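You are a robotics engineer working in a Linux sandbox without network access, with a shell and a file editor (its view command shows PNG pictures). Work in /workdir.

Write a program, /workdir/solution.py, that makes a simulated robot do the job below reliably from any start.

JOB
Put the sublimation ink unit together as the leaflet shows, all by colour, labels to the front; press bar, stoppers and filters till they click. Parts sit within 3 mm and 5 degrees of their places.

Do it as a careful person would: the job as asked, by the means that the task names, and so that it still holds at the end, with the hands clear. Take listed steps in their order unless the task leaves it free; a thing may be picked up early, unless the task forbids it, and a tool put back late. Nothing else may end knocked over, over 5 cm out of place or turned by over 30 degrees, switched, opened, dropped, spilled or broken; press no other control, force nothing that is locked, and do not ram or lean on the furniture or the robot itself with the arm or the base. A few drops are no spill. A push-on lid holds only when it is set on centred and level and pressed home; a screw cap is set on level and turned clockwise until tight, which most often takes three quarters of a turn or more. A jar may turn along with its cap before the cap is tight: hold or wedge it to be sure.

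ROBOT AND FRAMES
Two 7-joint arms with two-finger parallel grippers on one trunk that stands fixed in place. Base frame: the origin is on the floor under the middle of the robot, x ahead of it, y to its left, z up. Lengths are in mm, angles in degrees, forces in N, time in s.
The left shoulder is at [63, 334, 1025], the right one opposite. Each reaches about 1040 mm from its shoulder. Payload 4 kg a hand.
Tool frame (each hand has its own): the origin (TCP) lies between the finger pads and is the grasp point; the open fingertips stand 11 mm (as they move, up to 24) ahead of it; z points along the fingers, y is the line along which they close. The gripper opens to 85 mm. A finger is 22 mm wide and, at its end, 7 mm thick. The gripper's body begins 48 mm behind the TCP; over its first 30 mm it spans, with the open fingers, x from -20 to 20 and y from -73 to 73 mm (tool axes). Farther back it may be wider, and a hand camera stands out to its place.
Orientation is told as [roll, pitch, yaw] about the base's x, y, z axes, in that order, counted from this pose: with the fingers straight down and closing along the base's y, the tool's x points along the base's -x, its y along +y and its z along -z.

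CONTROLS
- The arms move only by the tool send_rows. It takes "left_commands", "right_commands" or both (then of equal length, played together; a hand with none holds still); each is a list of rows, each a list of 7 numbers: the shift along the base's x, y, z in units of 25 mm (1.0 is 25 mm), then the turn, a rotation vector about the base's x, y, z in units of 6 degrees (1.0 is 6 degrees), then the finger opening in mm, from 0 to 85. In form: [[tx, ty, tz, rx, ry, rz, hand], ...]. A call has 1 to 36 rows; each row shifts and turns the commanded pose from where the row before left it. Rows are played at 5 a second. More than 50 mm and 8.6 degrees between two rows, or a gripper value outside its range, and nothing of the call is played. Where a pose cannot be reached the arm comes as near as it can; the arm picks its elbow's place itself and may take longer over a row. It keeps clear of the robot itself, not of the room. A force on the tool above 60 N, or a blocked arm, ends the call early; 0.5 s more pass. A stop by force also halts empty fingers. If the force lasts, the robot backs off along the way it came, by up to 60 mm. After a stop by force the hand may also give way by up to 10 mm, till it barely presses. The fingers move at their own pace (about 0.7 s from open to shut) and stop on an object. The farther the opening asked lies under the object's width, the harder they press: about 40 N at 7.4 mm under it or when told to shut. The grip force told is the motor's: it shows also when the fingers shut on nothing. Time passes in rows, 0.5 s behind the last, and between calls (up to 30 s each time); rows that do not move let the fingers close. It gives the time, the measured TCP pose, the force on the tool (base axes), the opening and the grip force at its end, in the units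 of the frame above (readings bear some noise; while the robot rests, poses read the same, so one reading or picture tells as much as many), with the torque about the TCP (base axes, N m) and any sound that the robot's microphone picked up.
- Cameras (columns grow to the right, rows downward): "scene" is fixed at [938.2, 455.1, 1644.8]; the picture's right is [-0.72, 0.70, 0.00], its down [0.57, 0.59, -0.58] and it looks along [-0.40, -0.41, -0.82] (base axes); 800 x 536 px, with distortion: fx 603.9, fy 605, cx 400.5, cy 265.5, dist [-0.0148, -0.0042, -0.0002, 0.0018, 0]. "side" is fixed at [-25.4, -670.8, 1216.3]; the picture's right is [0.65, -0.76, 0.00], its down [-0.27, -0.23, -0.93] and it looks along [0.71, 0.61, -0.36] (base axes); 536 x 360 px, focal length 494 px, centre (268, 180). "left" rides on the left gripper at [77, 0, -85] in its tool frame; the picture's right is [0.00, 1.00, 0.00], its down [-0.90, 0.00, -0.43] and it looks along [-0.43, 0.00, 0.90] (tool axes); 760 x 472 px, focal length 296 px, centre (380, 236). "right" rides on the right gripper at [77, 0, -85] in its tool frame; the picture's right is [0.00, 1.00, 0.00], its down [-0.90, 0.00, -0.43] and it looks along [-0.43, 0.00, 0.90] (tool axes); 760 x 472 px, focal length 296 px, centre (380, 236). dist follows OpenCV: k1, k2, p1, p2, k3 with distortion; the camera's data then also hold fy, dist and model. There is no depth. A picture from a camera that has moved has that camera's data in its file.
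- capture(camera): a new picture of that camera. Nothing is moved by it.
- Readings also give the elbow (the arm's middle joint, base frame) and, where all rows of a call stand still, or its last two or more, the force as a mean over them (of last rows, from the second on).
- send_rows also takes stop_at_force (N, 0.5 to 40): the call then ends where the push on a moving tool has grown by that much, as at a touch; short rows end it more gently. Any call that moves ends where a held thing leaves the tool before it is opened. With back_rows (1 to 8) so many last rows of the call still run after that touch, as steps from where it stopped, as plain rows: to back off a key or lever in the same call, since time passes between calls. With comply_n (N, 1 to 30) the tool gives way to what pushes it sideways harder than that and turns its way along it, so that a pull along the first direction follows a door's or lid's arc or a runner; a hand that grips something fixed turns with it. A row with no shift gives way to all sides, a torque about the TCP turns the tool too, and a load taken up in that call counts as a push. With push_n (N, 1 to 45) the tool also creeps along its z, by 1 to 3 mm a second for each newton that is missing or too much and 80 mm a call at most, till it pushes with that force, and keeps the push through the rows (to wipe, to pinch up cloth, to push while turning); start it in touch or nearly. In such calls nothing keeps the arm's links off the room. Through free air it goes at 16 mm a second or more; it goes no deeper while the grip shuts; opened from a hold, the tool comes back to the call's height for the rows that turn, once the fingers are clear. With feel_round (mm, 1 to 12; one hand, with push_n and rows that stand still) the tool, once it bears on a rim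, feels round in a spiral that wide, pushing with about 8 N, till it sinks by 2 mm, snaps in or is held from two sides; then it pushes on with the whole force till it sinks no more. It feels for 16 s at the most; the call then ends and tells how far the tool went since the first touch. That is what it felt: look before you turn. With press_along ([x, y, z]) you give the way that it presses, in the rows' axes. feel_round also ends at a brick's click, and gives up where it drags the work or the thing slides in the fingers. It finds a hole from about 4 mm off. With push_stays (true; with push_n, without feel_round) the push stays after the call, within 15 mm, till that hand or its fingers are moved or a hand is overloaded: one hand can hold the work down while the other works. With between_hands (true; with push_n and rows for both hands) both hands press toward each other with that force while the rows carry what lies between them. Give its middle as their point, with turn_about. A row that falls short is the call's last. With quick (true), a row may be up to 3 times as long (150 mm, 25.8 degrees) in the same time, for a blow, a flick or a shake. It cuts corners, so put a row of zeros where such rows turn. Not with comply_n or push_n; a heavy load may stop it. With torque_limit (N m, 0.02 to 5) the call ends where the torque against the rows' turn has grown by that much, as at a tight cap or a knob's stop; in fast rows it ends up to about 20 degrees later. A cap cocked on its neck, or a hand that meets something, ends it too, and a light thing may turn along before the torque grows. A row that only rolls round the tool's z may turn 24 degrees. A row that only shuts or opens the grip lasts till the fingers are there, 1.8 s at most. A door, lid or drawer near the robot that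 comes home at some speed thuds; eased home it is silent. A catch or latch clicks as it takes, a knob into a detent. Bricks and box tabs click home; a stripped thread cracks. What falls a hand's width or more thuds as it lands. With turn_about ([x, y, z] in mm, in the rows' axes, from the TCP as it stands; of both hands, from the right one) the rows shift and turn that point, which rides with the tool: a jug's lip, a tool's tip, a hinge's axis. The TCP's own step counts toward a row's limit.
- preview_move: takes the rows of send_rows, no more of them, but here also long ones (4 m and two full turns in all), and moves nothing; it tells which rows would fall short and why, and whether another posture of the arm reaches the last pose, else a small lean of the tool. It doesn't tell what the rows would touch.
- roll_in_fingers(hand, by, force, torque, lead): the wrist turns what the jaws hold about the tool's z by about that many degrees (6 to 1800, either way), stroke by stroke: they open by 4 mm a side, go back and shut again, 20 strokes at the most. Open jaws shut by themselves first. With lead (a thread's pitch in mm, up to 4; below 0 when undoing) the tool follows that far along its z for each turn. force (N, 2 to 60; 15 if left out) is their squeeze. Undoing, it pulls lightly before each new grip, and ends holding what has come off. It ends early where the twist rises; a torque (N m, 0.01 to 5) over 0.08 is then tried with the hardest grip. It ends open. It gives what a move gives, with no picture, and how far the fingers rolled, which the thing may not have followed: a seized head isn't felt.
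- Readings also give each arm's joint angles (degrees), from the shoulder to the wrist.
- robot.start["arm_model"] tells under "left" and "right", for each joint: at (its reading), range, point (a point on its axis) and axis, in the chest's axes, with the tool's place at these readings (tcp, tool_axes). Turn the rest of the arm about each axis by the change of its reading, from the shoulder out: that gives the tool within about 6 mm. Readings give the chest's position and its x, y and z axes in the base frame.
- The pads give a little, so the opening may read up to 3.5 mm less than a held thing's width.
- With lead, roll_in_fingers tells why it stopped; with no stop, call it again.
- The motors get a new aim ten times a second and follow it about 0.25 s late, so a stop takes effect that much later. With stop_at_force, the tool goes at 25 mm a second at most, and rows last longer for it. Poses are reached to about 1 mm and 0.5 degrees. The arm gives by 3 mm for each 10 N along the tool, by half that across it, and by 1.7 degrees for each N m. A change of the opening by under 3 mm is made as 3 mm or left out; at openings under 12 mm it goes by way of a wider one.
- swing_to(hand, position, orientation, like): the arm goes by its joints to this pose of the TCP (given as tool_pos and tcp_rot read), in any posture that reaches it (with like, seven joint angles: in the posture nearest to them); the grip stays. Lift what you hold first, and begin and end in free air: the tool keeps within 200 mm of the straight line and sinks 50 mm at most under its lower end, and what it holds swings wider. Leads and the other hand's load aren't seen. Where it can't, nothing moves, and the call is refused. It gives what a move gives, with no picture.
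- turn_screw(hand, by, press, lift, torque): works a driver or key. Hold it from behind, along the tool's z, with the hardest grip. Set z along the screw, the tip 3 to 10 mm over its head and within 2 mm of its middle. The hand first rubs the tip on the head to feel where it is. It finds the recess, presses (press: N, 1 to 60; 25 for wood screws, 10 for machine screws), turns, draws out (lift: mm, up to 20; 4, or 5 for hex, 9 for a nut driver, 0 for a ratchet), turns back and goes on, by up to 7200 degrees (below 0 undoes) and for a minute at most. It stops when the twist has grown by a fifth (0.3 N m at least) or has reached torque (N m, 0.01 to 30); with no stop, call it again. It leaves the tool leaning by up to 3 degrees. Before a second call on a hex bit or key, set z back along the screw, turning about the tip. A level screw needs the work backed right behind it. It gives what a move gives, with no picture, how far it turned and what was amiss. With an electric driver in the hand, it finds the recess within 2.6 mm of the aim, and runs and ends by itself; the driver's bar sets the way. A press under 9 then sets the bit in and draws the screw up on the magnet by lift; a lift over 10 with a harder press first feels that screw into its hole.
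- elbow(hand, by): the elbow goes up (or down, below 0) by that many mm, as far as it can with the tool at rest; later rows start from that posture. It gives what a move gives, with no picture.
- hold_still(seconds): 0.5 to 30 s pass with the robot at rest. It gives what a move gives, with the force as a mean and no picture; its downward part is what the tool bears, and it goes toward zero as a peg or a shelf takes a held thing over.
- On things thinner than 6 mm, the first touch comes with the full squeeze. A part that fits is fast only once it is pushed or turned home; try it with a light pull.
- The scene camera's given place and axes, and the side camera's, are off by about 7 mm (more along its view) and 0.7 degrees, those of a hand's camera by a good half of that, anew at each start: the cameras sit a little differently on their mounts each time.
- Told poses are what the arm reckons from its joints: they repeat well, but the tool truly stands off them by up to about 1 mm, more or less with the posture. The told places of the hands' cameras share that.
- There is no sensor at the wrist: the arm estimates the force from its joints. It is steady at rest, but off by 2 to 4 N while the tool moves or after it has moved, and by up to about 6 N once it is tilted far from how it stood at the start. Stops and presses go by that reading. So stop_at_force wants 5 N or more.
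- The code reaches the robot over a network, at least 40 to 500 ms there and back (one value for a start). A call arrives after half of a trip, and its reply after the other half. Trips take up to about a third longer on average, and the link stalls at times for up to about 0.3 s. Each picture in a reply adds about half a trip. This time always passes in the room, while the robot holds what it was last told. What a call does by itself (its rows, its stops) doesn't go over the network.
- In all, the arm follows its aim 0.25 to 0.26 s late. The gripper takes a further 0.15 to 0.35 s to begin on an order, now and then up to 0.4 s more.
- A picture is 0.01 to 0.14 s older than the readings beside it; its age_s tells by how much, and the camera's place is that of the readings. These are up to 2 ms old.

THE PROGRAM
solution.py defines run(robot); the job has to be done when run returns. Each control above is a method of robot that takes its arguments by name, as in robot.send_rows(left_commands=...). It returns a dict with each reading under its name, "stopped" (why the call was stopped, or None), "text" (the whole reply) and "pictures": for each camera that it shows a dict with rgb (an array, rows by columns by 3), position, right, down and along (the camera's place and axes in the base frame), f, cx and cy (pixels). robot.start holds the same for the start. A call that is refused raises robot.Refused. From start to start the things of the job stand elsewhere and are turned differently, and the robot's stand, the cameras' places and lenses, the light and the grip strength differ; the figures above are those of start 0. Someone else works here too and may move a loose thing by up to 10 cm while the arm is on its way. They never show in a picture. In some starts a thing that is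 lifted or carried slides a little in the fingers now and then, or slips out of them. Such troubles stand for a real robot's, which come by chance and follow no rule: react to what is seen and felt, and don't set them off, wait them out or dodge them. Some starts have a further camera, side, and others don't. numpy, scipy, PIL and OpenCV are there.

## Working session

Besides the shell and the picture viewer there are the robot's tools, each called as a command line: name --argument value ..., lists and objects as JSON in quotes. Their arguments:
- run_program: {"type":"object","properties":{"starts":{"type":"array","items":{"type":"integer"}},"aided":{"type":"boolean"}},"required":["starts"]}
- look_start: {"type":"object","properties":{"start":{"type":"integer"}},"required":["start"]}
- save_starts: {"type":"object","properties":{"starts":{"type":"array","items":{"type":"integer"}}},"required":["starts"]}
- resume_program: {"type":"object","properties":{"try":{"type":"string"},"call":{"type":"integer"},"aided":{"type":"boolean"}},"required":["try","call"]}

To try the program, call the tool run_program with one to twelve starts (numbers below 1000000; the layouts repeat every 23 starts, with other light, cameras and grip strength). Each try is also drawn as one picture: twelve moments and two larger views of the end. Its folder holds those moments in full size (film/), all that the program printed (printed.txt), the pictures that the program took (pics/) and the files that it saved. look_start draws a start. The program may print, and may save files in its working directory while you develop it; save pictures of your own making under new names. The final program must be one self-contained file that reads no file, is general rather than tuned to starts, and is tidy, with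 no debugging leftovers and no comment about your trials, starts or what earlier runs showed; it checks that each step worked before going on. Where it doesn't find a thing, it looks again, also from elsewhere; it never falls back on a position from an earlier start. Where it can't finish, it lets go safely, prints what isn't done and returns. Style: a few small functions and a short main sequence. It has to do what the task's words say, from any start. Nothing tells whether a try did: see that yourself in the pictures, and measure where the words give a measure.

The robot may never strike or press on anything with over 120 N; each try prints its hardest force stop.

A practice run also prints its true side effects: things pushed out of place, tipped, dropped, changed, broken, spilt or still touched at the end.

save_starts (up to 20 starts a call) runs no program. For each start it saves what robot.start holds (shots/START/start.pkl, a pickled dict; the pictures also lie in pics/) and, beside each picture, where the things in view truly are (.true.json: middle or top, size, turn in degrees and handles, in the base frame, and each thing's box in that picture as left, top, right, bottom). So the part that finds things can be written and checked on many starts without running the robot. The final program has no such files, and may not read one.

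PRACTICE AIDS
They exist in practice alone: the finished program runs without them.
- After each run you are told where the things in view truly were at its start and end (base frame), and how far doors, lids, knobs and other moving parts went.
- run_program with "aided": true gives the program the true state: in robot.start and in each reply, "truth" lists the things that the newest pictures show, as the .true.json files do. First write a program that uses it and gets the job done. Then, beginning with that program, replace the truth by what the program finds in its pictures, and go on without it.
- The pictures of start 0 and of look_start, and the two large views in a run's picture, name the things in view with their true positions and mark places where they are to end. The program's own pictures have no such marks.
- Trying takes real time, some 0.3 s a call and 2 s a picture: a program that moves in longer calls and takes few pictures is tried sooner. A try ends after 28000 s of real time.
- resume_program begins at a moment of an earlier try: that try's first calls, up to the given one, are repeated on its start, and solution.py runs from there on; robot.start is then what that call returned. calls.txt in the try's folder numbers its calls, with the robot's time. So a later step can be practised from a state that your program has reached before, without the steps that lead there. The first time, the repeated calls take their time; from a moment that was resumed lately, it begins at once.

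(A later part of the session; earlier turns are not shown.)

```bash
cd /workdir; cat src/e_hand.py src/f_move.py
```

```text
# ---------------------------------------------------------------- one arm

FINGERS_DOWN = np.diag([-1., 1, -1])


class Trouble(Exception):
    """A step did not go as planned."""


class NoWay(Trouble):
    """The arm cannot get there."""


def turns(axis, angles):
    return Rotation.from_rotvec(np.outer(angles, axis), degrees=True)


class Hand:
    def __init__(self, robot, side):
        self.robot, self.side, self.outward = robot, side, 1 if side == "left" else -1
        model = robot.start["arm_model"][side]
        self.points = np.array(model["point"]) + robot.start["chest position"]
        self.axes, self.zero, self.limits = (np.array(model[key]) for key in ("axis", "at", "range"))
        self.read(robot.start)
        self.first, self.aim, self.opening, self.mount = self.pose, self.pose, 85.0, np.zeros(6)
        self.first_view = View(robot.start["pictures"][side], self.pose, self.gap, self.mount)
        self.lens = inverse(self.pose) @ self.first_view.told
        self.load, self.parked, self.clicks = None, False, 0
        tools, (base, shoulder, _, elbow, _, wrist, _) = self.links(np.vstack([np.zeros(7), np.eye(7)]))
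        self.upright, self.signs = tools[0], np.sign([turn_between(tools[0], tool).sum() for tool in tools[1:]])
        self.shoulder = np.r_[base[0, :2], shoulder[0, 2]]
        self.upper, self.fore, self.hand = np.diff([shoulder[0, 2], elbow[0, 2], wrist[0, 2], tools[0, 2, 3]])
        self.nook = self.facing([340, 325 * self.outward, 1330])
        self.nook_arm = self.arm(self.postures(self.nook[None])[0])[1][:, 0]

    def links(self, track):
        """For each row of joint angles: the tool's pose and the places of the seven joints."""
        link, places = np.tile(np.eye(4), (len(track), 1, 1)), []
        for point, axis, angles in zip(self.points, self.axes, (track - self.zero).T):
            places.append(link[:, :3, :3] @ point + link[:, :3, 3])
            link[:, :3, :3] = link[:, :3, :3] @ turns(axis, angles).as_matrix()
            link[:, :3, 3] = places[-1] - link[:, :3, :3] @ point
        return link @ self.first, places

    def arm(self, track):
        """For each row of joint angles: the tool's pose, and points along the arm from the elbow to the tool."""
        tools, places = self.links(track)
        return tools, np.r_[np.linspace(places[3], places[5], 5), np.linspace(places[5], tools[:, :3, 3], 5)[1:]]

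    def postures(self, poses):
        """For each tool pose: the joint angles with the elbow up, and a cost that is nil in
        comfortable reach and infinite out of reach."""
        x, y, z = (poses[:, :3, 3] - self.hand * poses[:, :3, 2] - self.shoulder).T
        out = np.hypot(x, y)
        span = np.hypot(out, z)
        bend = np.arccos(np.clip((span ** 2 - self.upper ** 2 - self.fore ** 2) / (2 * self.upper * self.fore), -1, 1))
        lean = np.arctan2(out, z) - np.arctan2(self.fore * np.sin(bend), self.upper + self.fore * np.cos(bend))
        heading, lean, bend = np.degrees([np.arctan2(y, x), lean, bend])
        rest = (turns(Z, heading) * turns(Y, lean + bend)).inv().as_matrix() @ poses[:, :3, :3] @ self.upright[:3, :3].T
        spin, nod, roll = Rotation.from_matrix(rest).as_euler("ZYZ", degrees=True).T
        flip = 180 * (abs(spin) > 90)
        joints = np.c_[heading, lean, 0 * lean, bend, spin + flip, np.where(flip, -nod, nod), roll + flip]
        joints = (joints * self.signs + 180) % 360 - 180
        return joints, self.strain(joints)

    def strain(self, joints):
        margins = np.minimum(joints - self.limits[:, 0], self.limits[:, 1] - joints) - [5, 3, 5, 14, 5, 4, 5]
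        return np.where(margins.min(-1) > 0, (np.maximum(20 - margins, 0) ** 2).sum(-1) / 250, np.inf)

    def read(self, reply):
        self.pose = frame(reply[self.side + "_tool_pos"])
        self.pose[:3, :3] = Rotation.from_euler("xyz", reply[self.side + "_tcp_rot"], degrees=True).as_matrix() @ FINGERS_DOWN
        self.gap, self.joints = reply[self.side + "_finger_gap"], np.array(reply[self.side + "_joint angles"])
        self.force, self.reply = np.array(reply[self.side + "_contact_force"]), reply

    def look(self):
        return dev_look(self)  #D
        return View(self.robot.capture(camera=self.side)["pictures"][self.side], self.pose, self.gap, self.mount)

    def name(self):
        return self.load and self.load[0]

    def bulk(self):
        """Balls that fill the hand and what it holds."""
        return load_balls(self.load[0][0], self.load[1], round(self.gap)) if self.load else hand_balls(round(self.opening))

    def done(self, reply, aim, feeling=False):
        self.read(reply)
        self.aim = self.pose if reply["stopped"] else aim
        self.clicks += any(sound in (reply.get("heard") or "") for sound in ("snap", "click"))
        state(self)  #D
        if self.load and self.gap < self.opening + 2:
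            self.load = None
            raise Trouble("it slipped out of the fingers")
        if reply["stopped"] and not feeling:
            raise Trouble(reply["stopped"])
        return reply["stopped"]

    def play(self, poses, **options):
        """Command these poses, one a row. With options it goes by feel, and tells whether it stopped."""
        rows = [[*(end - start)[:3, 3] / 25, *turn_between(start, end) / 6, self.opening]
                for start, end in itertools.pairwise([self.aim, *poses])]
        reply = self.robot.send_rows(**{self.side + "_commands": np.array(rows).tolist()}, **options)
        return self.done(reply, poses[-1], bool(options))

    def move(self, pose, step=25, **options):
        shift, turn = (pose - self.aim)[:3, 3], turn_between(self.aim, pose)
        count = int(max(np.linalg.norm(shift) / step, np.linalg.norm(turn) / 7)) + 1
        stopped = self.play([nudged(self.aim, shift * share, turn * share) for share in np.arange(1, count + 1) / count], **options)
        if distance(self.pose, self.aim) > 12:
            raise Trouble("the arm fell short")
        return stopped

    def grip(self, opening):
        self.opening = float(np.clip(opening, 0, 85))
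        self.play([self.aim] * 2)

    def swing(self, joints):
        """Go to these joint angles; False if the robot refuses."""
        pose = self.links(joints[None])[0][0]
        angles = Rotation.from_matrix(pose[:3, :3] @ FINGERS_DOWN).as_euler("xyz", degrees=True)
        try:
            reply = self.robot.swing_to(hand=self.side, position=pose[:3, 3].tolist(), orientation=angles.tolist(), like=joints.tolist())
        except self.robot.Refused as e:
            log('   REFUSED', e, self.joints, joints)  #D
            return False
        self.done(reply, pose)
        return True

    def facing(self, eye, tilt=0.0):
        """The tool pose that sets the camera at eye, looking down, tilted by that much toward the robot."""
        camera = frame(eye, Y * tilt)
        camera[:3, :3] = camera[:3, :3] @ np.c_[-Y, -X, -Z]
        return camera @ inverse(self.lens)


# ---------------------------------------------------------------- getting about

HEADROOM = TABLE + 150  # the height over which hand and load travel


def leeway(bench, hand, track, spheres, name):
    """For each row of joint angles: the gaps to known things, to clutter and to the table."""
    tools, arm = hand.arm(track)
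    known, clutter = bench.room(tools, spheres, name)
    other = bench.hands[hand is bench.hands[0]].nook_arm
    known = np.min([known, bench.from_wall(arm[:5]).min(0) - 55, np.linalg.norm(arm[:, :, None] - other, axis=3).min((0, 2)) - 170], 0)
    return np.c_[known, np.minimum(clutter, bench.from_clutter(arm[:5]).min(0) - 55), lowest(tools, spheres) - TABLE]


def awkwardness(bench, hand, tools, spheres, name=None):
    """The cost of each tool pose by reach and room; infinite where the hand cannot be."""
    joints, cost = hand.postures(tools)
    cost[lowest(tools, spheres) < TABLE - .7] = np.inf
    chosen = np.flatnonzero(np.isfinite(cost))
    if len(chosen):
        known, clutter, _ = leeway(bench, hand, joints[chosen], spheres, name).T
        cost[chosen] += np.where(known > 1, 8 / np.maximum(known, 1), np.inf) + np.maximum(15 - clutter, 0) ** 2 / 25
    return cost


def overhead(bench, hand, pose, spheres, name):
    """The pose raised straight up into free air, as far as reach and room allow."""
    need = max(HEADROOM - lowest(pose[None], spheres)[0], 0)
    poses = np.array([raised(pose, rise) for rise in np.arange(0, need + 10, 10)])
    gaps = bench.from_wall(placed(poses, spheres)) - spheres[:, 3]
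    fine = np.isfinite(hand.postures(poses)[1]) & (gaps.min(1) >= min(gaps[0].min(), 10))
    return poses[np.cumprod(fine[1:]).sum()]


def levelled(pose, load):
    """The tool pose turned so that a tank in the hand stands upright."""
    if not load or load[0][0] != "tank":
        return pose
    up = (pose @ load[1])[:3, 2]
    axis = np.cross(up, Z)
    return nudged(pose, turn=axis / (np.linalg.norm(axis) + 1e-9) * np.degrees(np.arccos(np.clip(up[2], -1, 1))))


def route(bench, hand, first, last, spheres, load, least=0):
    """Joint angles to swing through from first to last: straight, or else by a detour. None if there is no way."""
    name = load and load[0]
    upright = name in TANKS
    wanted = np.minimum(leeway(bench, hand, np.array([first, last]), spheres, name).min(0) - 3, [20, 20, 110])
    for spread in np.linspace(least, 40, 150):
        corners_ = [first, last]
        if spread:
            via = (first + last) / 2 + spread * RANDOM.normal([0, -.3, 0, 0, 0, 0, 0], [.5, .25, 0, .5, .7, .7, 1])
            tool = levelled(hand.links(via[None])[0][0], load)
            via = hand.postures(tool[None])[0][0] if upright else via
            if hand.strain(via) > 2 or tool[2, 3] > 1400:
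                continue
            corners_.insert(1, via)
        stops = np.vstack([first] + [np.linspace(start, end, int(max(abs(end - start) / ([45] * 6 + [130]))) + 2)[1:]
                                     for start, end in itertools.pairwise(corners_)])
        track = np.vstack([np.linspace(start, end, 9) for start, end in itertools.pairwise(stops)])
        if upright and (hand.links(track)[0] @ load[1])[:, 2, 2].min() < .93:
            continue
        if (leeway(bench, hand, track, spheres, name) >= wanted).all():
            if spread: log('   detour %.0f' % spread)  #D
            return stops[1:]
    return None


def travel(bench, hand, goal):
    """Bring the hand to a pose by way of free air, after the other hand has made room."""
    for other in bench.hands:
        if other is not hand and not other.parked:
            park(bench, other)
    go(bench, hand, goal)


def go(bench, hand, goal):
    spheres, hand.parked = hand.bulk(), False
    hand.move(overhead(bench, hand, hand.aim, spheres, hand.name()))
    over = overhead(bench, hand, goal, spheres, hand.name())
    for least in (0, 10, 20):
        stops = route(bench, hand, hand.joints, hand.postures(over[None])[0][0], spheres, hand.load, least)
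        if stops is not None and all(hand.swing(joints) for joints in stops):
            hand.move(goal)
            return
    raise NoWay("there is no free way")


def park(bench, hand):
    poses = np.array([levelled(nudged(hand.nook, Z * rise, Z * yaw), hand.load) for rise in (0, -50, -100) for yaw in (0, 45, -45, 90, -90, 180)])
    go(bench, hand, poses[(hand.postures(poses)[1] + np.arange(len(poses)) / 5).argmin()])
    hand.parked = True


# ---------------------------------------------------------------- planning a move

SLACKS = {12: 0, 6: 1.5}  # how much wider than a thing the fingers may open to take it, and at what cost
HOVER = 50
EASY, REGRIP = 9, 3  # the cost up to which a move is made at once, and that of setting a thing down on the way
Plan = collections.namedtuple("Plan", "cost hand grip width slack pick target final")


def alike(kind, pose):
    """The frames in which a thing of this kind lies just as it does in this one."""
    spins = range(0, 360, 15) if kind in PLUGS else (0, 180) if kind == "bar" else (0,)
    return np.array([pose @ frame(turn=Z * spin) for spin in spins])


def stances(bench, hand, name, poses, ways, slack):
    """For each grip (rows) and each pose of the thing (columns): the cost of the hand being there."""
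    costs = np.full((len(ways), len(poses)), np.inf)
    tools = poses @ np.array([grip for grip, _, _ in ways])[:, None]
    for width in {width for _, width, _ in ways}:
        chosen = (abs(tools[..., 2, 1]) < .1) & (tools[..., 2, 2] < .1) & np.array([[other == width] for _, other, _ in ways])
        costs[chosen] = 0
        for rise in (0, HOVER):
            if chosen.any():
                here = awkwardness(bench, hand, raised(tools[chosen], rise), hand_balls(width + slack), name)
                costs[chosen] = np.maximum(costs[chosen], here)
                chosen &= np.isfinite(costs)
    return costs


def seats(bench, name):
    """Poses at which to let go of a part in its place, and their costs: a tank may slide down the last bit."""
    if name[0] == "tank":
        return np.array([raised(bench.seat(name), rise) for rise in (0, 6, 12, 18)]), np.array([0, .7, 1.5, 3])
    return alike(name[0], bench.seat(name)), 0


def clearings(bench, name):
    """Poses in which a thing can be set down for a while: as it rests now, turned all ways at the most
    open spots of the table, and a plug also upright in a free hole of the block."""
    rest, poses = bench.things[name], []
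    cells = np.dstack([GRID, np.full(GRID.shape[:2], TABLE)])
    space = np.min([bench.from_things(name), bench.from_clutter(cells), bench.from_wall(cells) - 60, GRID[..., 0] - bench.front], 0)
    merit = np.minimum(space, 130 if name == BAR else 70) - np.linalg.norm(GRID - [580, 130], axis=2) / 12 - np.maximum(GRID[..., 0] - 660, 0)
    for _ in range(0 if name[0] in PLUGS and rest[2, 2] > .9 else 3):
        spot = GRID.reshape(-1, 2)[merit.argmax()]
        merit[np.linalg.norm(GRID - spot, axis=2) < 100] -= 100
        centred = nudged(rest, [*-middle(SHAPES[name[0]], rest)[:2], 0])
        poses += [frame([*spot, 0], Z * yaw) @ centred for yaw in range(0, 360, 24)]
    if name[0] in PLUGS and BLOCK in bench.things:
        holes = [bench.things[BLOCK] @ frame([x, BORE_Y[name[0]], 12 - STEM]) for x in POCKET_X.values()]
        poses += [hole for hole in holes if all(distance(hole, pose) > 15 for pose in bench.things.values())][::2]
    return np.array([alike(name[0], pose) for pose in poses])


def options(bench, name, targets, places, final):
    """Plans for the cheapest ways to take a thing and to put it at one of the targets, grip by grip."""
    ways, starts, plans = grips(name[0]), alike(name[0], bench.things[name]), []
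    for (hand, costs), (slack, extra) in itertools.product(zip(bench.hands, places), SLACKS.items()):
        for (grip, width, cost), pick, place in zip(ways, stances(bench, hand, name, starts, ways, slack), costs):
            plans += [Plan(cost + extra + pick[i] + place[j], hand, grip, width, slack, starts[i], targets[j], final)
                      for i, j in itertools.product(pick.argsort()[:2], place.argsort()[:2])]
    return [plan for plan in plans if np.isfinite(plan.cost)]


def hemmed_in(bench, name):
    """Whether a plug will be hard to get at once the parts before it are in their places."""
    later, ways = bench.ahead(name), grips(name[0])
    return min(stances(later, hand, name, alike(name[0], later.things[name]), ways, max(SLACKS)).min() for hand in bench.hands) > 6


def plan_move(bench, name, whim, final=True):
    """The best way to bring a part to its place, or else to a spot from which that is easier."""
    kind, ways, later = name[0], grips(name[0]), bench.ahead(name)
    targets, extra = seats(later, name)
    places = [stances(later, hand, name, targets, ways, 1) + extra for hand in bench.hands]
    plans = options(bench, name, targets, places, True) if final else []
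    rests = clearings(bench, name)
    if min([plan.cost for plan in plans], default=np.inf) > EASY and len(rests):
        stays = np.array([stances(bench, hand, name, np.concatenate(rests), ways, max(SLACKS)) for hand in bench.hands])
        visits = stays.reshape(*stays.shape[:2], *rests.shape[:2]).min(3)
        taking = visits + np.array([cost for _, _, cost in ways])[:, None]
        onward = (taking + np.min(places, 2)[..., None]).min((0, 1))
        onward = np.minimum(onward, (taking + (visits / 2 + onward + REGRIP).min(2)[..., None]).min((0, 1))).clip(0, 40)
        plans += options(bench, name, np.concatenate(rests), stays / 2 + onward.repeat(rests.shape[1]) + REGRIP, False)
    for plan in sorted(plans, key=lambda plan: plan.cost + RANDOM.uniform(0, whim))[:25]:
        load = name, inverse(plan.grip)
        spheres = load_balls(kind, load[1], plan.width)
        ends = [overhead(bench, plan.hand, raised(end @ plan.grip, HOVER), spheres, name) for end in (plan.pick, plan.target)]
        if route(bench, plan.hand, *plan.hand.postures(np.array(ends))[0], spheres, load) is not None:
            return plan
    raise Trouble("no way to take it to its place was found")


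def replan(bench, hand, final):
    """Where to go with the load as it sits in the hand: to its place if possible and wanted, else to a clearing."""
    name, hold = hand.load
    for final in (True, False)[not final:]:
        targets, extra = seats(bench, name) if final else (np.concatenate(clearings(bench, name)), 0)
        costs = stances(bench, hand, name, targets, [(inverse(hold), round(hand.gap), 0)], 1)[0] + extra
        if np.isfinite(costs.min()):
            return Plan(costs.min(), hand, inverse(hold), hand.gap, 0, None, targets[costs.argmin()], final)
    raise Trouble("there is no place to set it down")


def plan_push(bench, name):
    """A free hand and its pose for pushing down on a part with the shut fingertips."""
    top, tools = apply(bench.things[name], Z * height_of(SHAPES[name[0]])), []
    leans = np.array(list(itertools.product((0, 12, 24, 36), range(0, 360, 15), (-1, 1))))
    for lean, yaw, side in leans:
        ahead, closing, across = apply(frame(turn=Z * yaw) @ frame(turn=Y * lean), [-Z, Y * side, X])
        tools.append(pinch(top - across * 8 * bool(lean), ahead, closing, 0))
    tools = np.array(tools)
    costs = np.array([np.maximum(*(awkwardness(bench, hand, raised(tools, rise), hand_balls(0), name) for rise in (-3, 30)))
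                      + leans[:, 0] / 8 + abs(hand.postures(tools)[0] - hand.joints).max(1) / 150 for hand in bench.hands])
    which, index = np.unravel_index(costs.argmin(), costs.shape)
    if not np.isfinite(costs.min()):
        raise Trouble("it cannot be pressed")
    return bench.hands[which], tools[index]
```

```bash
cd /workdir; cat src/g_job.py
```

```text
# ---------------------------------------------------------------- looking about

HIGH_EYES = [(x, y, 1190) for x, y in ((540, 300), (720, 300), (720, 100), (540, 100), (540, -280), (720, -280), (720, -80), (540, -80))]
LOW_EYES = [(x, y, 1000) for x, y in ((540, -170), (700, -150), (700, 0), (540, -20), (540, 130), (710, 150), (710, 300), (540, 280))]
SURE = {"holder": .25, "block": .25, "tank": .2, "bar": .25, "stopper": .2, "filter": .2}  # the least rating to believe


def vantage(bench, hand, eye, focus):
    """The tool pose that brings the camera nearest to eye with ease, and its cost."""
    shifts = spots([0, -40, -80], [0, -40, 40, -80, 80], [0, 30, 60, 100, 150])
    poses = np.array([hand.facing(eye + shift, np.clip((eye[0] + shift[0] - focus) / 8, 0, 15)) for shift in shifts])
    costs = awkwardness(bench, hand, poses, hand_balls(85)) * 2 + np.linalg.norm(shifts, axis=1) / 30
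    return poses[costs.argmin()], costs.min()


def look_round(bench, eyes, hands, focus=600):
    """Views from these places, all by the one of the hands that suits them best; focus is the x of interest."""
    hands = [hand for hand in hands if not hand.load] or [hand for hand in bench.hands if not hand.load]
    stops = {hand: [vantage(bench, hand, eye, focus) for eye in eyes] for hand in hands}
    hand = min(hands, key=lambda hand: sum(min(cost, 50) for _, cost in stops[hand]) - hand.outward * (eyes[:, 1].mean() - 40) / 50)
    views = []
    for index, (pose, cost) in enumerate(stops[hand]):
        hand.opening = 40.0 if index % 2 and not hand.mount.any() else 85.0
        if cost < 20:
            with contextlib.suppress(NoWay):
                travel(bench, hand, pose)
                views.append(hand.look())
    return views


def look_at(bench, name, pose):
    """Views of a thing from close by and from different sides."""
    centre = middle(SHAPES[name[0]], pose)
    eyes = [(20, -115, 190), (-100, 0, 190), (20, 115, 190)] if name[0] in PLUGS else [(-45, -55, 260), (25, 0, 260), (-45, 55, 260)]
    return look_round(bench, RANDOM.normal(centre + eyes, [8, 8, 0]), bench.hands, centre[0])


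def survey(bench, troubles):
    """Look over the whole table; note where the things that are still loose seem to be."""
    (left, right), jitter = bench.hands, 25 * bool(troubles)
    high = [look_round(bench, RANDOM.normal(eyes, [jitter, jitter, 0]), [hand]) for eyes, hand in ((HIGH_EYES[:4], left), (HIGH_EYES[4:], right))]
    fresh = not left.mount.any()
    for hand, views in zip(bench.hands, high * fresh):
        views.append(hand.first_view)
        hand.mount[:] = camera_mount(views)
    views = [view for views in high for view in views[:4]]
    loose = [name for name in [HOLDER, BLOCK, BAR, *TANKS, *itertools.product(PLUGS[::-1], COLOURS)]
             if name not in bench.done + [hand.name() for hand in bench.hands]]
    bench.things = {name: pose for name, pose in bench.things.items() if name not in loose[1:]}
    spot(bench, [name for name in loose if name[0] not in PLUGS], views)
    if HOLDER not in bench.things:
        raise Trouble("the holder was not found")
    for own in high * fresh:
        adjust(own, [(SHAPES[name[0]], pose) for name, pose in bench.things.items() if name != BAR])
    bench.chart(views)
    for eyes, hand in ((LOW_EYES[:4], right), (LOW_EYES[4:], left)):
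        views += look_round(bench, RANDOM.normal(eyes, [jitter, jitter, 0]), [hand])
    spot(bench, [name for name in loose if name[0] in PLUGS], views)
    bench.chart(views[:8])


def spot(bench, names, views):
    for name in names:
        found = find(name, views, bench.others(name, *bench.done * (name == HOLDER)))
        bench.leads[name] = [pose for _, pose in found[:4]]
        if found and found[0][0] > SURE[name[0]] * .6:
            bench.place(name, found[0][1])
        report('spot', name, found)  #D


def around(name, pose, reach):
    cell = 1 if name[0] in PLUGS else CELL
    return np.mgrid[-reach:reach:cell, -reach:reach:cell].transpose(1, 2, 0) + pose[:2, 3].round()


def inspect(bench, name):
    """Make sure of a thing's pose from close by, trying the places where it may be in turn."""
    leads = [bench.things[name]] * (name in bench.things)
    leads += [lead for lead in bench.leads.pop(name, []) if all(distance(lead, other) > 60 for other in leads)]
    for lead in leads[:3]:
        views = look_at(bench, name, raised(lead, TABLE - lead[2, 3]))
        found = find(name, views, bench.others(name), around(name, lead, 130 if name[0] in PLUGS else 230)) if views else []
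        report('inspect', name, found)  #D
        if found and found[0][0] > SURE[name[0]]:
            bench.place(name, found[0][1])
            return
    raise Trouble(f"the {title(name)} was not found")


def sighting(bench, name, pose, view):
    """The thing's pose as found in one view, or None if it is not about at this pose."""
    spin = 0 if name[0] in PLUGS and pose[2, 2] > .9 else 2
    found, score = locate(SHAPES[name[0]], pose, view, (2, 2, 1.2, 0, 0, spin), bench.others(name) + bench.loads())
    report('sighting', name, [(score, found)], pose)  #D
    return found if score > (.25 if name == ("stopper", "black") else .35) else None


def confirm(bench, hand, name, view):
    """A thing's pose as this hand sees it; it has to be about where it was. The arm's own error
    shows as a change of height, which counts for this hand only."""
    pose = sighting(bench, name, bench.things[name], view)
    if pose is None:
        raise Trouble(f"the {title(name)} is not where it was")
    bench.place(name, raised(pose, bench.things[name][2, 3] - pose[2, 3]))
    return pose


def in_place(bench, name, views):
    """Whether one of the views shows the part in its place."""
    seat = bench.seat(name)
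    poses = (sighting(bench, name, seat, view) for view in views)
    return any(pose is not None and distance(pose, seat) < 4.5 for pose in poses)


def check_hold(bench, hand, view):
    """Measure how the load sits in the fingers. A plug is too small to tell its distance."""
    name, hold = hand.load
    sigma = (1.8, 1, .7, .5, 3, .5) if name[0] in PLUGS else (2.5, 1, 2.5, .5, 3, .5)
    pose, score = locate(SHAPES[name[0]], hand.pose @ hold, view, sigma, bench.others(name), hand.pose @ frame(turn=Y * -38))
    report('hold', name, [(score, pose)], hand.pose @ hold)  #D
    hand.load = name, inverse(hand.pose) @ pose


# ---------------------------------------------------------------- taking and putting

ENTRY = {"tank": RIM - FLOOR, "bar": 9, "stopper": STEM, "filter": STEM}  # how far each part goes in


def title(name):
    return " ".join(filter(None, name[::-1]))


def take(bench, name, plan):
    hand, spin = plan.hand, inverse(bench.things[name]) @ plan.pick
    hand.opening = float(plan.width + plan.slack)
    travel(bench, hand, raised(plan.pick @ plan.grip, HOVER))
    pick = confirm(bench, hand, name, hand.look()) @ spin
    tool = pick @ plan.grip
    hand.move(raised(tool, 30))
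    for _ in range(2):
        if hand.pose[2, 3] > tool[2, 3] + 2.5:
            hand.move(tool, stop_at_force=8)
    if hand.pose[2, 3] > tool[2, 3] + 3.5:
        raise Trouble("the fingers met something")
    hold = inverse(plan.grip)
    hold[[0, 2], 3] = (inverse(hand.pose) @ pick)[[0, 2], 3]
    hand.grip(plan.width - 9)
    if not -3.5 < hand.gap - plan.width < 2:
        raise Trouble("the fingers did not close on it")
    hand.load = name, hold
    hand.move(raised(hand.aim, HOVER))


def line_up(bench, hand, base, target, entry):
    """Bring the load over a target that goes with the thing base, looking at both on the way down.
    Returns the tool pose that sets it there."""
    within = inverse(bench.things[base]) @ target
    travel(bench, hand, raised(target @ inverse(hand.load[1]), entry + (66 if hand.name() in TANKS else 35)))
    for height in (entry + 8, entry + 3):
        view = hand.look()
        check_hold(bench, hand, view)
        tool = confirm(bench, hand, base, view) @ within @ inverse(hand.load[1])
        hand.move(raised(tool, height))
    return tool


def sink(hand, tool, slack):
    """Lower the load till it is in; where it lands on a rim, feel round for the hole."""
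    for _ in range(2):
        hand.move(raised(tool, -1), step=10, stop_at_force=8)
        log('   sunk to %.1f' % (hand.pose[2, 3] - tool[2, 3]), hand.force)  #D
        if hand.pose[2, 3] < tool[2, 3] + slack:
            return
    found = hand.play([hand.aim] * 2, push_n=12, feel_round=5, press_along=[0, 0, -1])
    log('   felt to %.1f' % (hand.pose[2, 3] - tool[2, 3]), (hand.pose - tool)[:2, 3], found)  #D
    hand.aim = hand.pose
    if hand.pose[2, 3] > tool[2, 3] + slack + 4 * ("sank" in (found or "")):
        raise Trouble("it did not go in")


def press(hand, force, give):
    """Press straight down, a little harder each time, till it clicks. Gives up at that force, or
    when the tool has sunk by more than give."""
    start, clicks = hand.pose[2, 3], hand.clicks
    for _ in range(20):
        hand.play([raised(hand.aim, -2.5)] * 2)
        log('   press z %.1f aim %.1f' % (hand.pose[2, 3] - start, hand.aim[2, 3] - start), hand.force, hand.reply.get('heard'))  #D
        if hand.clicks > clicks or hand.force[2] > force or hand.pose[2, 3] < start - give:
            break
    hand.move(hand.pose)


def let_go(hand, slack):
    hand.move(hand.pose)
    hand.load = None
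    hand.grip(max(hand.gap + slack, 13))
    hand.move(raised(hand.aim, HOVER))


def push_home(bench, name):
    """Press on a part from above with the shut fingertips; tells whether it clicked."""
    hand, tool = plan_push(bench, name)
    hand.opening, clicks = 0.0, hand.clicks
    travel(bench, hand, raised(tool, 30))
    hand.move(raised(tool, -8), step=5, stop_at_force=8)
    log('   push', hand.side, 'tilt %.0f touch %.1f' % (np.degrees(np.arccos(-tool[2, 2])), hand.pose[2, 3] - tool[2, 3]))  #D
    if hand.clicks == clicks and hand.reply["stopped"]:
        press(hand, 45, 6)
    hand.move(raised(hand.aim, 30))
    return hand.clicks > clicks


def put(bench, name, plan):
    """Bring the load to its place and press it home."""
    hand, kind = plan.hand, name[0]
    early = plan.target[2, 3] - bench.seat(name)[2, 3]
    tool = line_up(bench, hand, ("tank", name[1]) if kind in PLUGS else HOLDER, plan.target, ENTRY[kind] - early)
    clicks = hand.clicks
    sink(hand, tool, 4 if kind == "tank" else ENTRY[kind] - 2)
    if kind != "tank" and hand.clicks == clicks:
        press(hand, 35, 2.5 + np.clip(hand.pose[2, 3] - tool[2, 3], 1, 4))
    let_go(hand, 5)
    bench.things[name] = bench.seat(name)
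    clicked = kind != "tank" and hand.clicks > clicks
    if not (clicked or in_place(bench, name, [hand.look()]) or in_place(bench, name, look_at(bench, name, bench.seat(name)))):
        raise Trouble("it is not in its place")
    bench.done.append(name)
    if kind != "tank" and not clicked:
        bench.unclicked.append(name)


def set_down(bench, name, plan):
    """Leave the load on the table or in the block, to take it up again another way."""
    hand = plan.hand
    if name[0] in PLUGS and plan.target[2, 2] > .9:
        within = inverse(bench.things[BLOCK]) @ plan.target
        sink(hand, line_up(bench, hand, BLOCK, plan.target, STEM), 3)
        plan = plan._replace(target=bench.things[BLOCK] @ within)
    else:
        tool = plan.target @ inverse(hand.load[1])
        travel(bench, hand, raised(tool, 25))
        hand.move(raised(tool, -2), step=10, stop_at_force=6)
    let_go(hand, 12)
    bench.things[name] = plan.target


def shift(bench, name, troubles, final):
    """One move of a part: to its place, or to a spot on the way there."""
    holding = [hand for hand in bench.hands if hand.load]
    plan = replan(bench, holding[0], final and troubles % 2) if holding else plan_move(bench, name, troubles, final)
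    log(title(name), 'plan', plan.hand.side, 'cost %.1f' % plan.cost, plan.width, plan.slack, 'lean %.0f tilt %.0f' % tuple(np.degrees(np.arccos(-(p @ plan.grip)[2, 2])) for p in (np.eye(4), plan.target)), 'final' if plan.final else plan.target[:3, 3], 't %.0f' % max(h.reply['clock'] for h in bench.hands))  #D
    if not holding:
        take(bench, name, plan)
    (put if plan.final else set_down)(bench, name, plan)


def back_off(bench, name):
    """Rise out of trouble. What was in hand may now lie under it."""
    for hand in bench.hands:
        if not hand.parked:
            bench.leads.setdefault(name, []).append(hand.pose)
            hand.move(hand.pose)
            if not hand.load:
                hand.grip(hand.gap + 6)
            hand.move(overhead(bench, hand, hand.aim, hand.bulk(), None))


def install(bench, name, final, troubles):
    """Bring a part to its place, or if not final, only to an open spot."""
    if troubles:
        back_off(bench, name)
        if troubles % 2 == 0 or bench.loads():
            survey(bench, troubles)
    if not bench.loads():
        inspect(bench, name)
    for _ in range(5):
        shift(bench, name, troubles, final)
        if name in bench.done or not final:
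            return
    raise Trouble("it could not be turned the right way")


def make_click(bench, name, troubles):
    if troubles:
        back_off(bench, name)
    if not push_home(bench, name):
        raise Trouble("it did not click")
    bench.unclicked.remove(name)


def persist(step, bench, *arguments, tries=7):
    """Try a step till it goes without trouble; tells whether it did."""
    for troubles in range(tries):
        try:
            step(bench, *arguments, troubles)
            return True
        except (Trouble, bench.hands[0].robot.Refused) as trouble:
            print(f"{title(arguments[0]) if arguments else step.__name__}: {trouble}")
            log('TROUBLE', title(arguments[0]) if arguments else '', trouble)  #D
    return False


def assemble(bench):
    for name in ORDER[5:]:
        if name in bench.things and hemmed_in(bench, name):
            persist(install, bench, name, False, tries=3)
    for name in ORDER:
        if not persist(install, bench, name, True, tries=5):
            return
        if name in bench.unclicked:
            persist(make_click, bench, name, tries=3)
    persist(review, bench, tries=2)


def review(bench, troubles):
    """Look the finished unit over; only the parts that are seen in their places count as done."""
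    views = look_at(bench, HOLDER, bench.things[HOLDER])
    bench.done = [name for name in bench.done if in_place(bench, name, views)]


def withdraw(bench, troubles):
    """Set down what is still in hand and move both hands clear."""
    for hand in bench.hands:
        if hand.load:
            set_down(bench, hand.name(), replan(bench, hand, False))
    for hand in bench.hands:
        park(bench, hand)


def run(robot):
    bench = Bench([Hand(robot, side) for side in ("left", "right")])
    dev_start(bench)  #D
    if persist(survey, bench, tries=3):
        assemble(bench)
    persist(withdraw, bench, tries=3)
    missing = [name for name in ORDER if name not in bench.done or name in bench.unclicked]
    print("Not done: " + ", ".join(map(title, missing)) if missing else "The unit is assembled.")
```

```bash
cd /workdir; cat src/b_fit.py src/c_find.py; cat harness.py
```

```text
# ---------------------------------------------------------------- measuring in pictures

GLARE = .3  # pixels by which bright areas may seem to spread into dark ones
HUES = {"cyan": (-158, 22, .16), "magenta": (-34, 24, .16), "yellow": (52, 15, .18), "orange": (12, 22, .13),
        "wood": (35, 30, .07)}  # hue, its spread, and the tint that is too pale to count


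class View:
    """One picture of a hand camera."""

    def __init__(self, picture, tool, gap, mount):
        self.rgb = picture["rgb"]
        self.smooth = cv2.GaussianBlur(self.rgb.astype(np.float32), (0, 0), .6)
        self.paints = {}
        self.focal = picture["f"]
        self.centre = np.array([picture["cx"], picture["cy"]]) - .5
        self.told = np.eye(4)
        self.told[:3] = np.array([picture[key] for key in ("right", "down", "along", "position")]).T
        self.tool, self.gap, self.mount = tool, gap, mount

    def camera(self, mount=None):
        mount = self.mount if mount is None else mount
        return self.told @ frame(mount[:3], mount[3:])

    def blockers(self, others):
        """The gripper and these (shape, pose), in the camera's frame."""
        back = inverse(self.camera())
        return [(shape, back @ pose) for shape, pose in [(gripper(self.gap), self.tool), *others]]

    def pixels(self, points):
        """Pixels of points given in the camera's frame."""
        return points[..., :2] / np.maximum(points[..., 2:], 1) * self.focal + self.centre

    def edges(self):
        edges = grain(self.smooth, .5)
        return np.dstack([edges.real, edges.imag])

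    def paint(self, name):
        """How well each pixel passes for a paint, from 0 to 255."""
        if name not in self.paints:
            red, green, blue = cv2.split(self.smooth)
            bright = np.maximum(np.maximum(red, green), blue)
            tint = (red - (green + blue) / 2 + .866j * (green - blue)) / (bright + 20)
            grey, light = np.clip(1.7 - abs(tint) * 5, 0, 1), np.clip(bright / 70 - .7, 0, 1)
            if name in HUES:
                hue, spread, pale = HUES[name]
                off = (np.angle(tint, deg=True) - hue + 180) % 360 - 180
                likeness = np.clip(abs(tint) / pale - 1, 0, 1) * np.exp(-(off / spread) ** 2)
            elif name in ("black", "white"):
                likeness = grey * (light if name == "white" else 1 - light)
            else:
                busy = cv2.GaussianBlur(np.hypot(*cv2.split(cv2.GaussianBlur(self.edges, (0, 0), 1.2))), (0, 0), 1.5)
                busy = np.clip(busy * 3.3 - .45, 0, 1)
                likeness = grey * (busy * np.clip((260 - bright) / 110, 0, 1) if name == "glossy" else (1 - busy) * (1 - light / 2))
            self.paints[name] = np.uint8(likeness * 255)
        return self.paints[name]

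    def flattened(self, image, grid, height):
        """An image of this view laid on a level grid at a height."""
        (x, y), cell = grid[0, 0], grid[1, 0, 0] - grid[0, 0, 0]
        plane = inverse(self.camera())[:3] @ [[0, cell, x], [cell, 0, y], [0, 0, height], [0, 0, 1]]
        plane[:2] = plane[:2] * self.focal + np.outer(self.centre, plane[2])
        return cv2.warpPerspective(image, plane, grid.shape[1::-1], flags=cv2.WARP_INVERSE_MAP | cv2.INTER_LINEAR)

    def shows(self, pixels, border):
        return ((pixels > border) & (pixels < np.array(self.rgb.shape[1::-1]) - 1 - border)).all(-1)


def sample(image, pixels):
    return cv2.remap(image, pixels.astype(np.float32), None, cv2.INTER_LINEAR, borderMode=cv2.BORDER_REPLICATE)


def edges_near(view, pixels, normals, reach):
    """For each outline point: the way along its normal to the nearest clear edge, that edge's
    contrast, and whether it rises or falls in brightness."""
    steps = np.arange(-reach - 1, reach + 1.1, .5)
    line = pixels[:, None] + steps[:, None] * normals[:, None]
    along = normals[:, None, ::-1] * [1, -1]
    profile = sum(sample(view.smooth, line + along * side) for side in (-1, 0, 1)) / 3
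    change = profile[:, 2:] - profile[:, :-2]
    slope = np.linalg.norm(change, axis=2) / np.sqrt(3)
    before, here, after = slope[:, :-2], slope[:, 1:-1], slope[:, 2:]
    peak = (here >= before) & (here > after)
    contrast = peak * here * 8 / np.sqrt(profile[:, 2:-2].mean(2) + 8)
    best = np.arange(len(pixels)), (np.sqrt(contrast) * np.exp(-(steps[2:-2] / reach) ** 2)).argmax(1)
    bend = np.minimum(before[best] - 2 * here[best] + after[best], -1e-6)
    offset = steps[2:-2][best[1]] + .25 * (before[best] - after[best]) / bend * peak[best]
    return offset, contrast[best], np.tanh(change[:, 1:-1][best].mean(1) / 15)


def in_sight(view, shape, pose, blockers, step):
    """The outline points of a shape that a view shows, their pixels, and the outline's normals there.
    The pose, and those of the (shape, pose) that may hide it, are in the camera's frame."""
    points, tangents = outline(shape, inverse(pose)[:3, 3], step)
    seen = apply(pose, points)
    pixels = view.pixels(seen)
    along = view.pixels(apply(pose, points + tangents * .1)) - pixels
    length = np.linalg.norm(along, axis=1)
    keep = view.shows(pixels, 4) & (length * seen[:, 2] > .025 * view.focal)
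    for other, at in blockers:
        back = inverse(at)
        keep[keep] = ~hidden(other, apply(back, seen[keep] * .99), back[:3, 3], .5)
    return points[keep], pixels[keep], (along[keep] / length[keep, None])[:, ::-1] * [1, -1]


def fit(sights, sigma, reaches=(6, 4, 3, 2, 2), step=2.5):
    """Unknowns (prior spread sigma, zero if fixed) that lay outlines on the pictures' edges.
    A sight is (view, shape, place, blockers), where place(unknowns) is the shape's pose in the camera's frame."""
    sigma = np.array(sigma, float)
    free = np.diag(sigma)[sigma > 0]
    state = np.zeros(len(free))
    for reach in reaches:
        rows = []
        for view, shape, place, blockers in sights:
            points, pixels, normals = in_sight(view, shape, place(state @ free), blockers, step)
            if len(points):
                moved = [view.pixels(apply(place(state @ free + .01 * way), points)) - pixels for way in free]
                rows.append(np.c_[(*edges_near(view, pixels, normals, reach), 100 * (moved * normals).sum(2).T)])
        if not rows:
            break
        rows = np.vstack(rows)
        offset, strength, slopes = rows[:, 0], rows[:, 1], np.c_[rows[:, 3:], rows[:, 2] * GLARE]
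        trust, change = strength ** 2 / (strength ** 2 + 36), np.zeros(len(free) + 1)
        for _ in range(5):
            weighted = slopes.T * trust / (1 + ((offset - slopes @ change) / (.25 * reach)) ** 2)
            change = np.linalg.solve(weighted @ slopes + np.eye(len(change)), weighted @ offset - [*state, 0])
        state += change[:-1]
    return state @ free


def measure(shape, pose, views, sigma, others=(), about=None, **options):
    """The pose refined in these views, by shifts and turns along the axes of the frame about.
    Others are the (shape, pose) that may stand in the way."""
    about = frame(middle(shape, pose)) if about is None else about
    inner = inverse(about) @ pose

    def sight(view):
        outer = inverse(view.camera()) @ about
        return view, shape, lambda change: outer @ frame(change[:3], change[3:]) @ inner, view.blockers(others)

    change = fit([sight(view) for view in views], sigma, **options)
    return about @ frame(change[:3], change[3:]) @ inner


def agreement(view, shape, poses, others, blur):
    """For each of these poses, all near the first: how well the view's edges suit the shape's outline, up to 1."""
    poses = inverse(view.camera()) @ poses
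    points, _, normals = in_sight(view, shape, poses[0], view.blockers(others), 1 + np.ptp(shape[:, 1:4] + shape[:, 4:]) / 60)
    if not len(points):
        return np.zeros(len(poses))
    edges = sample(cv2.GaussianBlur(view.edges, (0, 0), blur), view.pixels(placed(poses, points)))
    return (edges @ [1, 1j] @ (normals @ [1, -1j]) ** 2).real / (len(points) + 5)


def locate(shape, pose, view, sigma, others, about=None):
    """Like measure, in one view, for a thing that may be a few sigma off. Also gives the agreement."""
    about = frame(middle(shape, pose)) if about is None else about
    draws = RANDOM.normal(0, np.linspace(0, 2, 3000)[:, None], (3000, 6)) * np.sign(sigma)
    moves = np.tile(np.eye(4), (len(draws), 1, 1))
    moves[:, :3, 3], moves[:, :3, :3] = (draws * sigma)[:, :3], Rotation.from_rotvec((draws * sigma)[:, 3:], degrees=True).as_matrix()
    poses = about @ moves @ inverse(about) @ pose
    best = poses[(agreement(view, shape, poses, others, 1.5) * np.exp(-(draws ** 2).sum(1) / 40)).argmax()]
    pose = measure(shape, best, [view], sigma, others, about, reaches=(4, 3, 2, 2), step=1.5)
    return pose, agreement(view, shape, pose[None], others, .5)[0]


def finger_marks(gap):
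    """The rubber of the finger pads and the light strip beside it, in the tool frame."""
    tip, half = fingertip(gap), gap / 2
    return np.array([part for side in (-1, 1) for part in (
        box(-11, 11, side * half, side * (half + 1.3), tip - 37.5, tip),
        box(10.95, 11, side * (half + 1.45), side * (half + 6.6), tip - 37.5, tip - 2.9))])


def grain(image, faint):
    """Clear edges as unit complex numbers at twice the angle of their normals; nil where it is plain."""
    shades = np.log(image + 12)
    across, down = cv2.Sobel(shades, -1, 1, 0), cv2.Sobel(shades, -1, 0, 1)
    xx, xy, yy = (cv2.transform(product, np.ones((1, 3))) for product in (across * across, across * down, down * down))
    return (xx - yy + 2j * xy) / (xx + yy + faint ** 2)


def camera_mount(views):
    """How the camera sits on its hand, from the fingers in its pictures."""
    shifts, score = np.mgrid[-8:8.1, -8:8.1, -14:14.1].reshape(3, -1).T, 0
    for view in views:
        pose = inverse(view.told) @ view.tool
        points, tangents = outline(finger_marks(view.gap), inverse(pose)[:3, 3], 2.5)
        along = (view.pixels(apply(pose, points + tangents)) - view.pixels(apply(pose, points))) @ [1, 1j]
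        edges = sample(cv2.GaussianBlur(view.edges, (0, 0), .8), view.pixels(apply(pose, points) - shifts[:, None]))
        score -= (edges @ [1, 1j] @ (along.conj() / along)).real
    guess = np.r_[shifts[score.argmax()], 0, 0, 0]
    sights = [(view, finger_marks(view.gap),
               lambda change, view=view: inverse(view.camera(guess + change)) @ view.tool, []) for view in views]
    return guess + fit(sights, [2, 2, 2, .1, .1, .1], (2, 2, 2), step=1)


# ---------------------------------------------------------------- finding things

CELL = 2
GRID = np.mgrid[400:900:CELL, -500:640:CELL].transpose(1, 2, 0)


def spots(xs, ys, zs):
    return np.array(list(itertools.product(xs, ys, zs)), float)


def corners(shape, grow=0):
    return shape[:, None, 1:4] + (shape[:, None, 4:] + grow) * spots(*[(-1, 1)] * 3)


def ring(radius, y, z):
    return np.array([[radius, y, z], [-radius, y, z], [0, y + radius, z], [0, y - radius, z]])


# Places on each kind of thing that show its paint from any side; None stands for its ink colour.
SPOTS = {
    "holder": {"magenta": spots([127], [-12], [40]), "cyan": spots([114], [-12], [40]),
               "yellow": spots([140], [-12], [40]), "white": spots([-83, 0, 83], [-28, 28], [RIM])},
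    "block": {"wood": spots([0, -74, -42, 42, 74], [0, -30, 30], [12])},
    "tank": {"white": np.r_[spots([-11, 11], [0, 20], [80]), ring(4, PORT_Y, PORT_TOP)], None: ring(5, -PORT_Y, PORT_TOP)},
    "bar": {"orange": np.r_[spots([-4, 4], [0], [18, 30]), spots([-85, -45, 45, 85], [0], [4])]},
    "stopper": {None: np.r_[spots([0], [0], [13, 4]), ring(5, 0, 17)]},
    "filter": {"white": np.r_[ring(7, 0, 15), spots([0], [0], [4, 9])], None: spots([0], [0], [25, 28])},
}

# How each kind may rest: the turn from upright, the height of its origin, and the paint all round it.
RESTS = {
    "holder": [(Z * 0, 0, None)], "block": [(Z * 0, 0, "bare")], "bar": [(Z * 0, 0, None), (X * 99, 8.8, None)],
    "tank": [(Z * 0, 0, None)],
    "stopper": [(Y * 90, 7, "bare"), (Z * 0, 12 - STEM, "wood")],
    "filter": [(Y * 90, 8.5, "bare"), (Y * 62, 2.1, "bare"), (Z * 0, 12 - STEM, "wood")],
}


def unhidden(view, solids):
    """The weight of each pixel: nil on the fingers and on these solids, else the greater the nearer the table."""
    rows, columns = np.indices(view.rgb.shape[:2], np.float32) - np.float32(view.centre[::-1, None, None])
    mask = (300 / (view.told[2, 3] - TABLE)) ** 4 / (1 + (rows ** 2 + columns ** 2) / view.focal ** 2) ** 2
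    mask = np.pad(np.float32(mask[5:-5, 5:-5]), 5)
    for shape, pose in [(gripper(view.gap), view.tool), *solids]:
        for seen in apply(inverse(view.camera()) @ pose, corners(shape, 1)):
            if seen[:, 2].min() > 5 and shape is not SHAPES["block"]:
                cv2.fillConvexPoly(mask, cv2.convexHull(view.pixels(seen).round().astype(np.int32)), 0)
    return mask


def colouring(name, pose):
    """The paints to be expected of a thing at this pose, each with its places."""
    ground = next((paint for _, height, paint in RESTS[name[0]] if abs(pose[2, 3] - TABLE - height) < .1), None)
    ink = "glossy" if name == ("stopper", "black") and ground == "bare" else name[1]
    paints = [(paint or ink, apply(pose, places)) for paint, places in SPOTS[name[0]].items()]
    if ground:
        reach = np.abs(SHAPES[name[0]][:, 4:6]).max(0) + 9
        around = apply(pose, spots([-reach[0], reach[0]], [-reach[1], reach[1]], [0, 25]))
        paints.append((ground, np.c_[around[:, :2], np.full(8, pose[2, 3] + (STEM if ground == "wood" else 0))]))
    return paints


def rating(name, pose, views, masks):
    """How well colours and edges in these views suit the named thing at this pose, from 0 to 1."""
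    paints = colouring(name, pose)
    marks, weights = np.array([0] + [.01] * len(paints)), np.full(len(paints) + 1, .02)
    for view, mask in zip(views, masks):
        back = inverse(view.camera())
        points, tangents = outline(SHAPES[name[0]], inverse(back @ pose)[:3, 3], 2)
        pixels, ahead = (view.pixels(apply(back @ pose, points + tangents * way))[None] for way in (0, .1))
        along = (ahead - pixels) @ [1, 1j]
        seen = [(-(sample(view.edges, pixels) @ [1, 1j] * along.conj() / (along + 1e-9)).real, pixels)]
        for paint, places in paints:
            pixels = view.pixels(apply(back, places))[None]
            seen.append((sample(view.paint(paint), pixels) / 255, pixels))
        marks += [(mark * sample(mask, pixels)).mean() for mark, pixels in seen]
        weights += [sample(mask, pixels).mean() for _, pixels in seen]
    marks /= weights
    if DEBUG: print(np.round(marks,2).tolist(),end='')  #D
    return marks[0] * np.prod(marks[1:]) ** (1 / len(paints))


def agreed(views, masks, grid, height, paint=None):
    """A paint, or else the edges, on a level grid, as far as the views agree on it there."""
    total, weights = 0, .05
    for view, mask in zip(views, masks):
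        weight = view.flattened(mask, grid, height)
        flat = view.flattened(view.paint(paint) if paint else view.smooth, grid, height)
        flat = flat / np.float32(255) if paint else grain(flat, .4 * np.ptp(grid[:2, 0, 0]))
        total, weights = total + flat * weight, weights + weight
    return total / weights


def guesses(name, views, masks, grid, level):
    """Poses on the table at which the views agree on the thing's colours and outline, best first."""
    layer = functools.cache(lambda height, paint: agreed(views, masks, grid, height, paint).ravel())

    def layers(points, paint):
        return [(layer(round(z / 2 / cell) * 2 * cell, paint), round(x / cell) * grid.shape[1] + round(y / cell))
                for x, y, z in points]

    shape, cell, found = SHAPES[name[0]], grid[1, 0, 0] - grid[0, 0, 0], []
    size = np.linalg.norm(shape[:, 1:4] + shape[:, 4:], axis=1).max()
    for turn, height, _ in RESTS[name[0]]:
        rest = frame(Z * (TABLE + level + height), turn)
        points, tangents = outline(shape, rest[2, :3] * 1000, 1.5 + size / 20)
        for yaw in np.arange(0, 360 if turn.any() or name[0] not in PLUGS else 1, min(15, 350 / size)):
            pose = frame(turn=Z * yaw) @ rest
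            paints = [layers(places, paint) for paint, places in colouring(name, pose)]
            cells, scores = np.flatnonzero(paints[0][0][0] > .15) - paints[0][0][1], 1
            for places in paints:
                scores = scores * np.mean([flat.take(cells + shift, mode="clip") for flat, shift in places], 0) ** (1 / len(paints))
                cells, scores = cells[scores > .35], scores[scores > .35]
            along = np.complex64(tangents @ pose[:2, :3].T @ [1j, 1])
            edges = sum(flat.take(cells + shift, mode="clip") * way.conj() ** 2 for way, (flat, shift) in zip(along, layers(apply(pose, points), None)))
            scores *= -edges.real / sum(abs(along) ** 2)
            found += [(scores[i], nudged(pose, [*grid.reshape(-1, 2)[cells[i] % (grid.size // 2)], 0])) for i in np.argsort(-scores)[:4]]
    return sorted(found, key=lambda guess: -guess[0])


def find(name, views, others, grid=GRID, level=0):
    """Likely poses of a thing in these views, each with its rating, best first."""
    masks = [unhidden(view, others) for view in views]
    tried, found, ranked = [], [], guesses(name, views, masks, grid, level)
    for score, guess in ranked:
        if len(tried) > 5 or score < .6 * ranked[0][0]:
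            break
        if all(distance(guess, pose) > 8 or np.linalg.norm(turn_between(guess, pose)) > 25 for pose in tried):
            tried.append(guess)
            near = sorted(views, key=lambda view: distance(view.told, guess))[:4]
            pose = measure(SHAPES[name[0]], guess, near, (3, 3, 0, 0, 0, 10), others, reaches=(4, 3, 2, 2))
            found.append((rating(name, pose, views, masks), pose))
            if DEBUG: print('   ',name,show(guess),'%.2f rating %.2f'%(score,found[-1][0]))  #D
    return sorted(found, key=lambda result: -result[0])


def adjust(views, things):
    """Refine the camera's mount in one hand's views, together with the places of these (shape, pose)."""
    mount = views[0].mount.copy()

    def moving(view, pose, index):
        return lambda change: inverse(view.camera(mount + change[:6])) @ nudged(pose, [*change[index:index + 2], 0], Z * change[index + 2])

    sights = [(view, shape, moving(view, pose, 6 + 3 * index), view.blockers([]))
              for view in views for index, (shape, pose) in enumerate(things)]
    sights += [(view, finger_marks(view.gap), lambda change, view=view: inverse(view.camera(mount + change[:6])) @ view.tool, [])
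               for view in views]
    change = fit(sights, [1, 1, 1, .4, .4, .4] + [2, 2, 1] * len(things), (4, 3, 2, 2), step=4)
    views[0].mount += change[:6]


# development harness: truth as detector
import pickle, sys, time

np.set_printoptions(suppress=True, linewidth=170, precision=1)
KINDS = {"ink tank holder": "holder", "retaining bar": "bar", "plug block": "block", "leaflet": "leaflet"}
SHAPES["leaflet"] = np.array([box(-210, 210, -97, 97, 0, 265)], float)
def true_pose(t):
    n = t['name']; w = n.split()
    name = (KINDS[n], None) if n in KINDS else ({"tank": "tank", "stopper": "stopper", "filter": "filter"}[w[-1]], w[0])
    R = frame(t['centre'], Z * t['yaw']); kind = name[0]
    if kind in PLUGS: R = R @ frame(turn=-t['tilt'] * Y)
    elif t['tilt'] > 3: R = R @ frame(turn=t['tilt'] * X)
    return name, R @ frame([-32 * (kind == 'holder'), 0, -t['size'][2] / 2])
def truths(reply):
    T = reply.get('truth') or []
    if isinstance(T, dict): T = T.get('things', [])
    return dict(true_pose(t) for t in T if t['name'] in KINDS or t['name'].split()[-1] in ('tank', 'stopper', 'filter'))
def show(T): return f"{T[:3,3]} yaw {np.degrees(np.arctan2(T[1,0],T[0,0])):.1f} z {np.round(T[:3,2],2).tolist()}"

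DEBUG=False
class DEV: log=None; n=0; truth={}; last={}
def log(*a):
    if DEV.log: print(*a,file=DEV.log,flush=True)
def dev_start(bench): DEV.log=open('log.txt','w'); DEV.moves=open('moves.txt','w'); DEV.truth=truths(bench.hands[0].robot.start); DEV.bench=bench
def dev_look(hand):
    rep=hand.robot.capture(camera=hand.side); pic=rep['pictures'][hand.side]; v=View(pic,hand.pose,hand.gap,hand.mount)
    DEV.last=truths(rep); DEV.truth.update(DEV.last); b=DEV.bench
    pickle.dump(dict(pic={**pic,'rgb':cv2.imencode('.png',pic['rgb'])[1]},tool=hand.pose,gap=hand.gap,mount=hand.mount.copy(),truth=dict(DEV.truth),side=hand.side,things=dict(b.things),load=hand.load,done=list(b.done)),open('w%03d.pkl'%DEV.n,'wb')); DEV.n+=1; return v
def state(hand):
    r=hand.reply; extra={k:v for k,v in r.items() if not any(k.endswith(e) for e in('tool_pos','tcp_rot','contact_force','torque','finger_gap','finger_force','angles','elbow','mean force','z of')) and k not in('text','pictures','truth','clock','chest position','chest axes') and v}
    if DEV.log: print(f"w{DEV.n} {hand.side[0]} t {r['clock']} p {hand.pose[:3,3]} aim-p {(hand.aim-hand.pose)[:3,3]} F {hand.force} gap {hand.gap} ff {r[hand.side+'_finger_force']} q {np.round(hand.joints).astype(int).tolist()}",extra or '',file=DEV.moves,flush=True)
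def err(n,p,t):
    c=Z*(SHAPES[n[0]][:,3]+SHAPES[n[0]][:,6]).max()/2; d=apply(p,c)-apply(t,c)
    if n[0] in PLUGS: a=np.degrees(np.arccos(np.clip(p[:3,2]@t[:3,2],-1,1)))
    else: a=min(np.linalg.norm(turn_between(q,t)) for q in ([p] if n[0] in('tank','holder') else [p,p@frame(turn=Z*180)]))
    return d,a
def report(tag,name,found,before=None):
    t=DEV.truth.get(name); s=f'  w{DEV.n-1} {tag} {title(name)}'
    for i,(r,p) in enumerate(found[:3]):
        s+=' | %.2f'%r
        if t is not None: d,a=err(name,p,t); s+=' err %s %.1f'%(d,a) if i==0 else ' (%.0f %.0f)'%(np.linalg.norm(d),a)
        elif i==0: s+=' '+show(p)
        if before is not None: d,a=err(name,p,before); s+=' moved %s %.1f'%(d,a)
    log(s)
```

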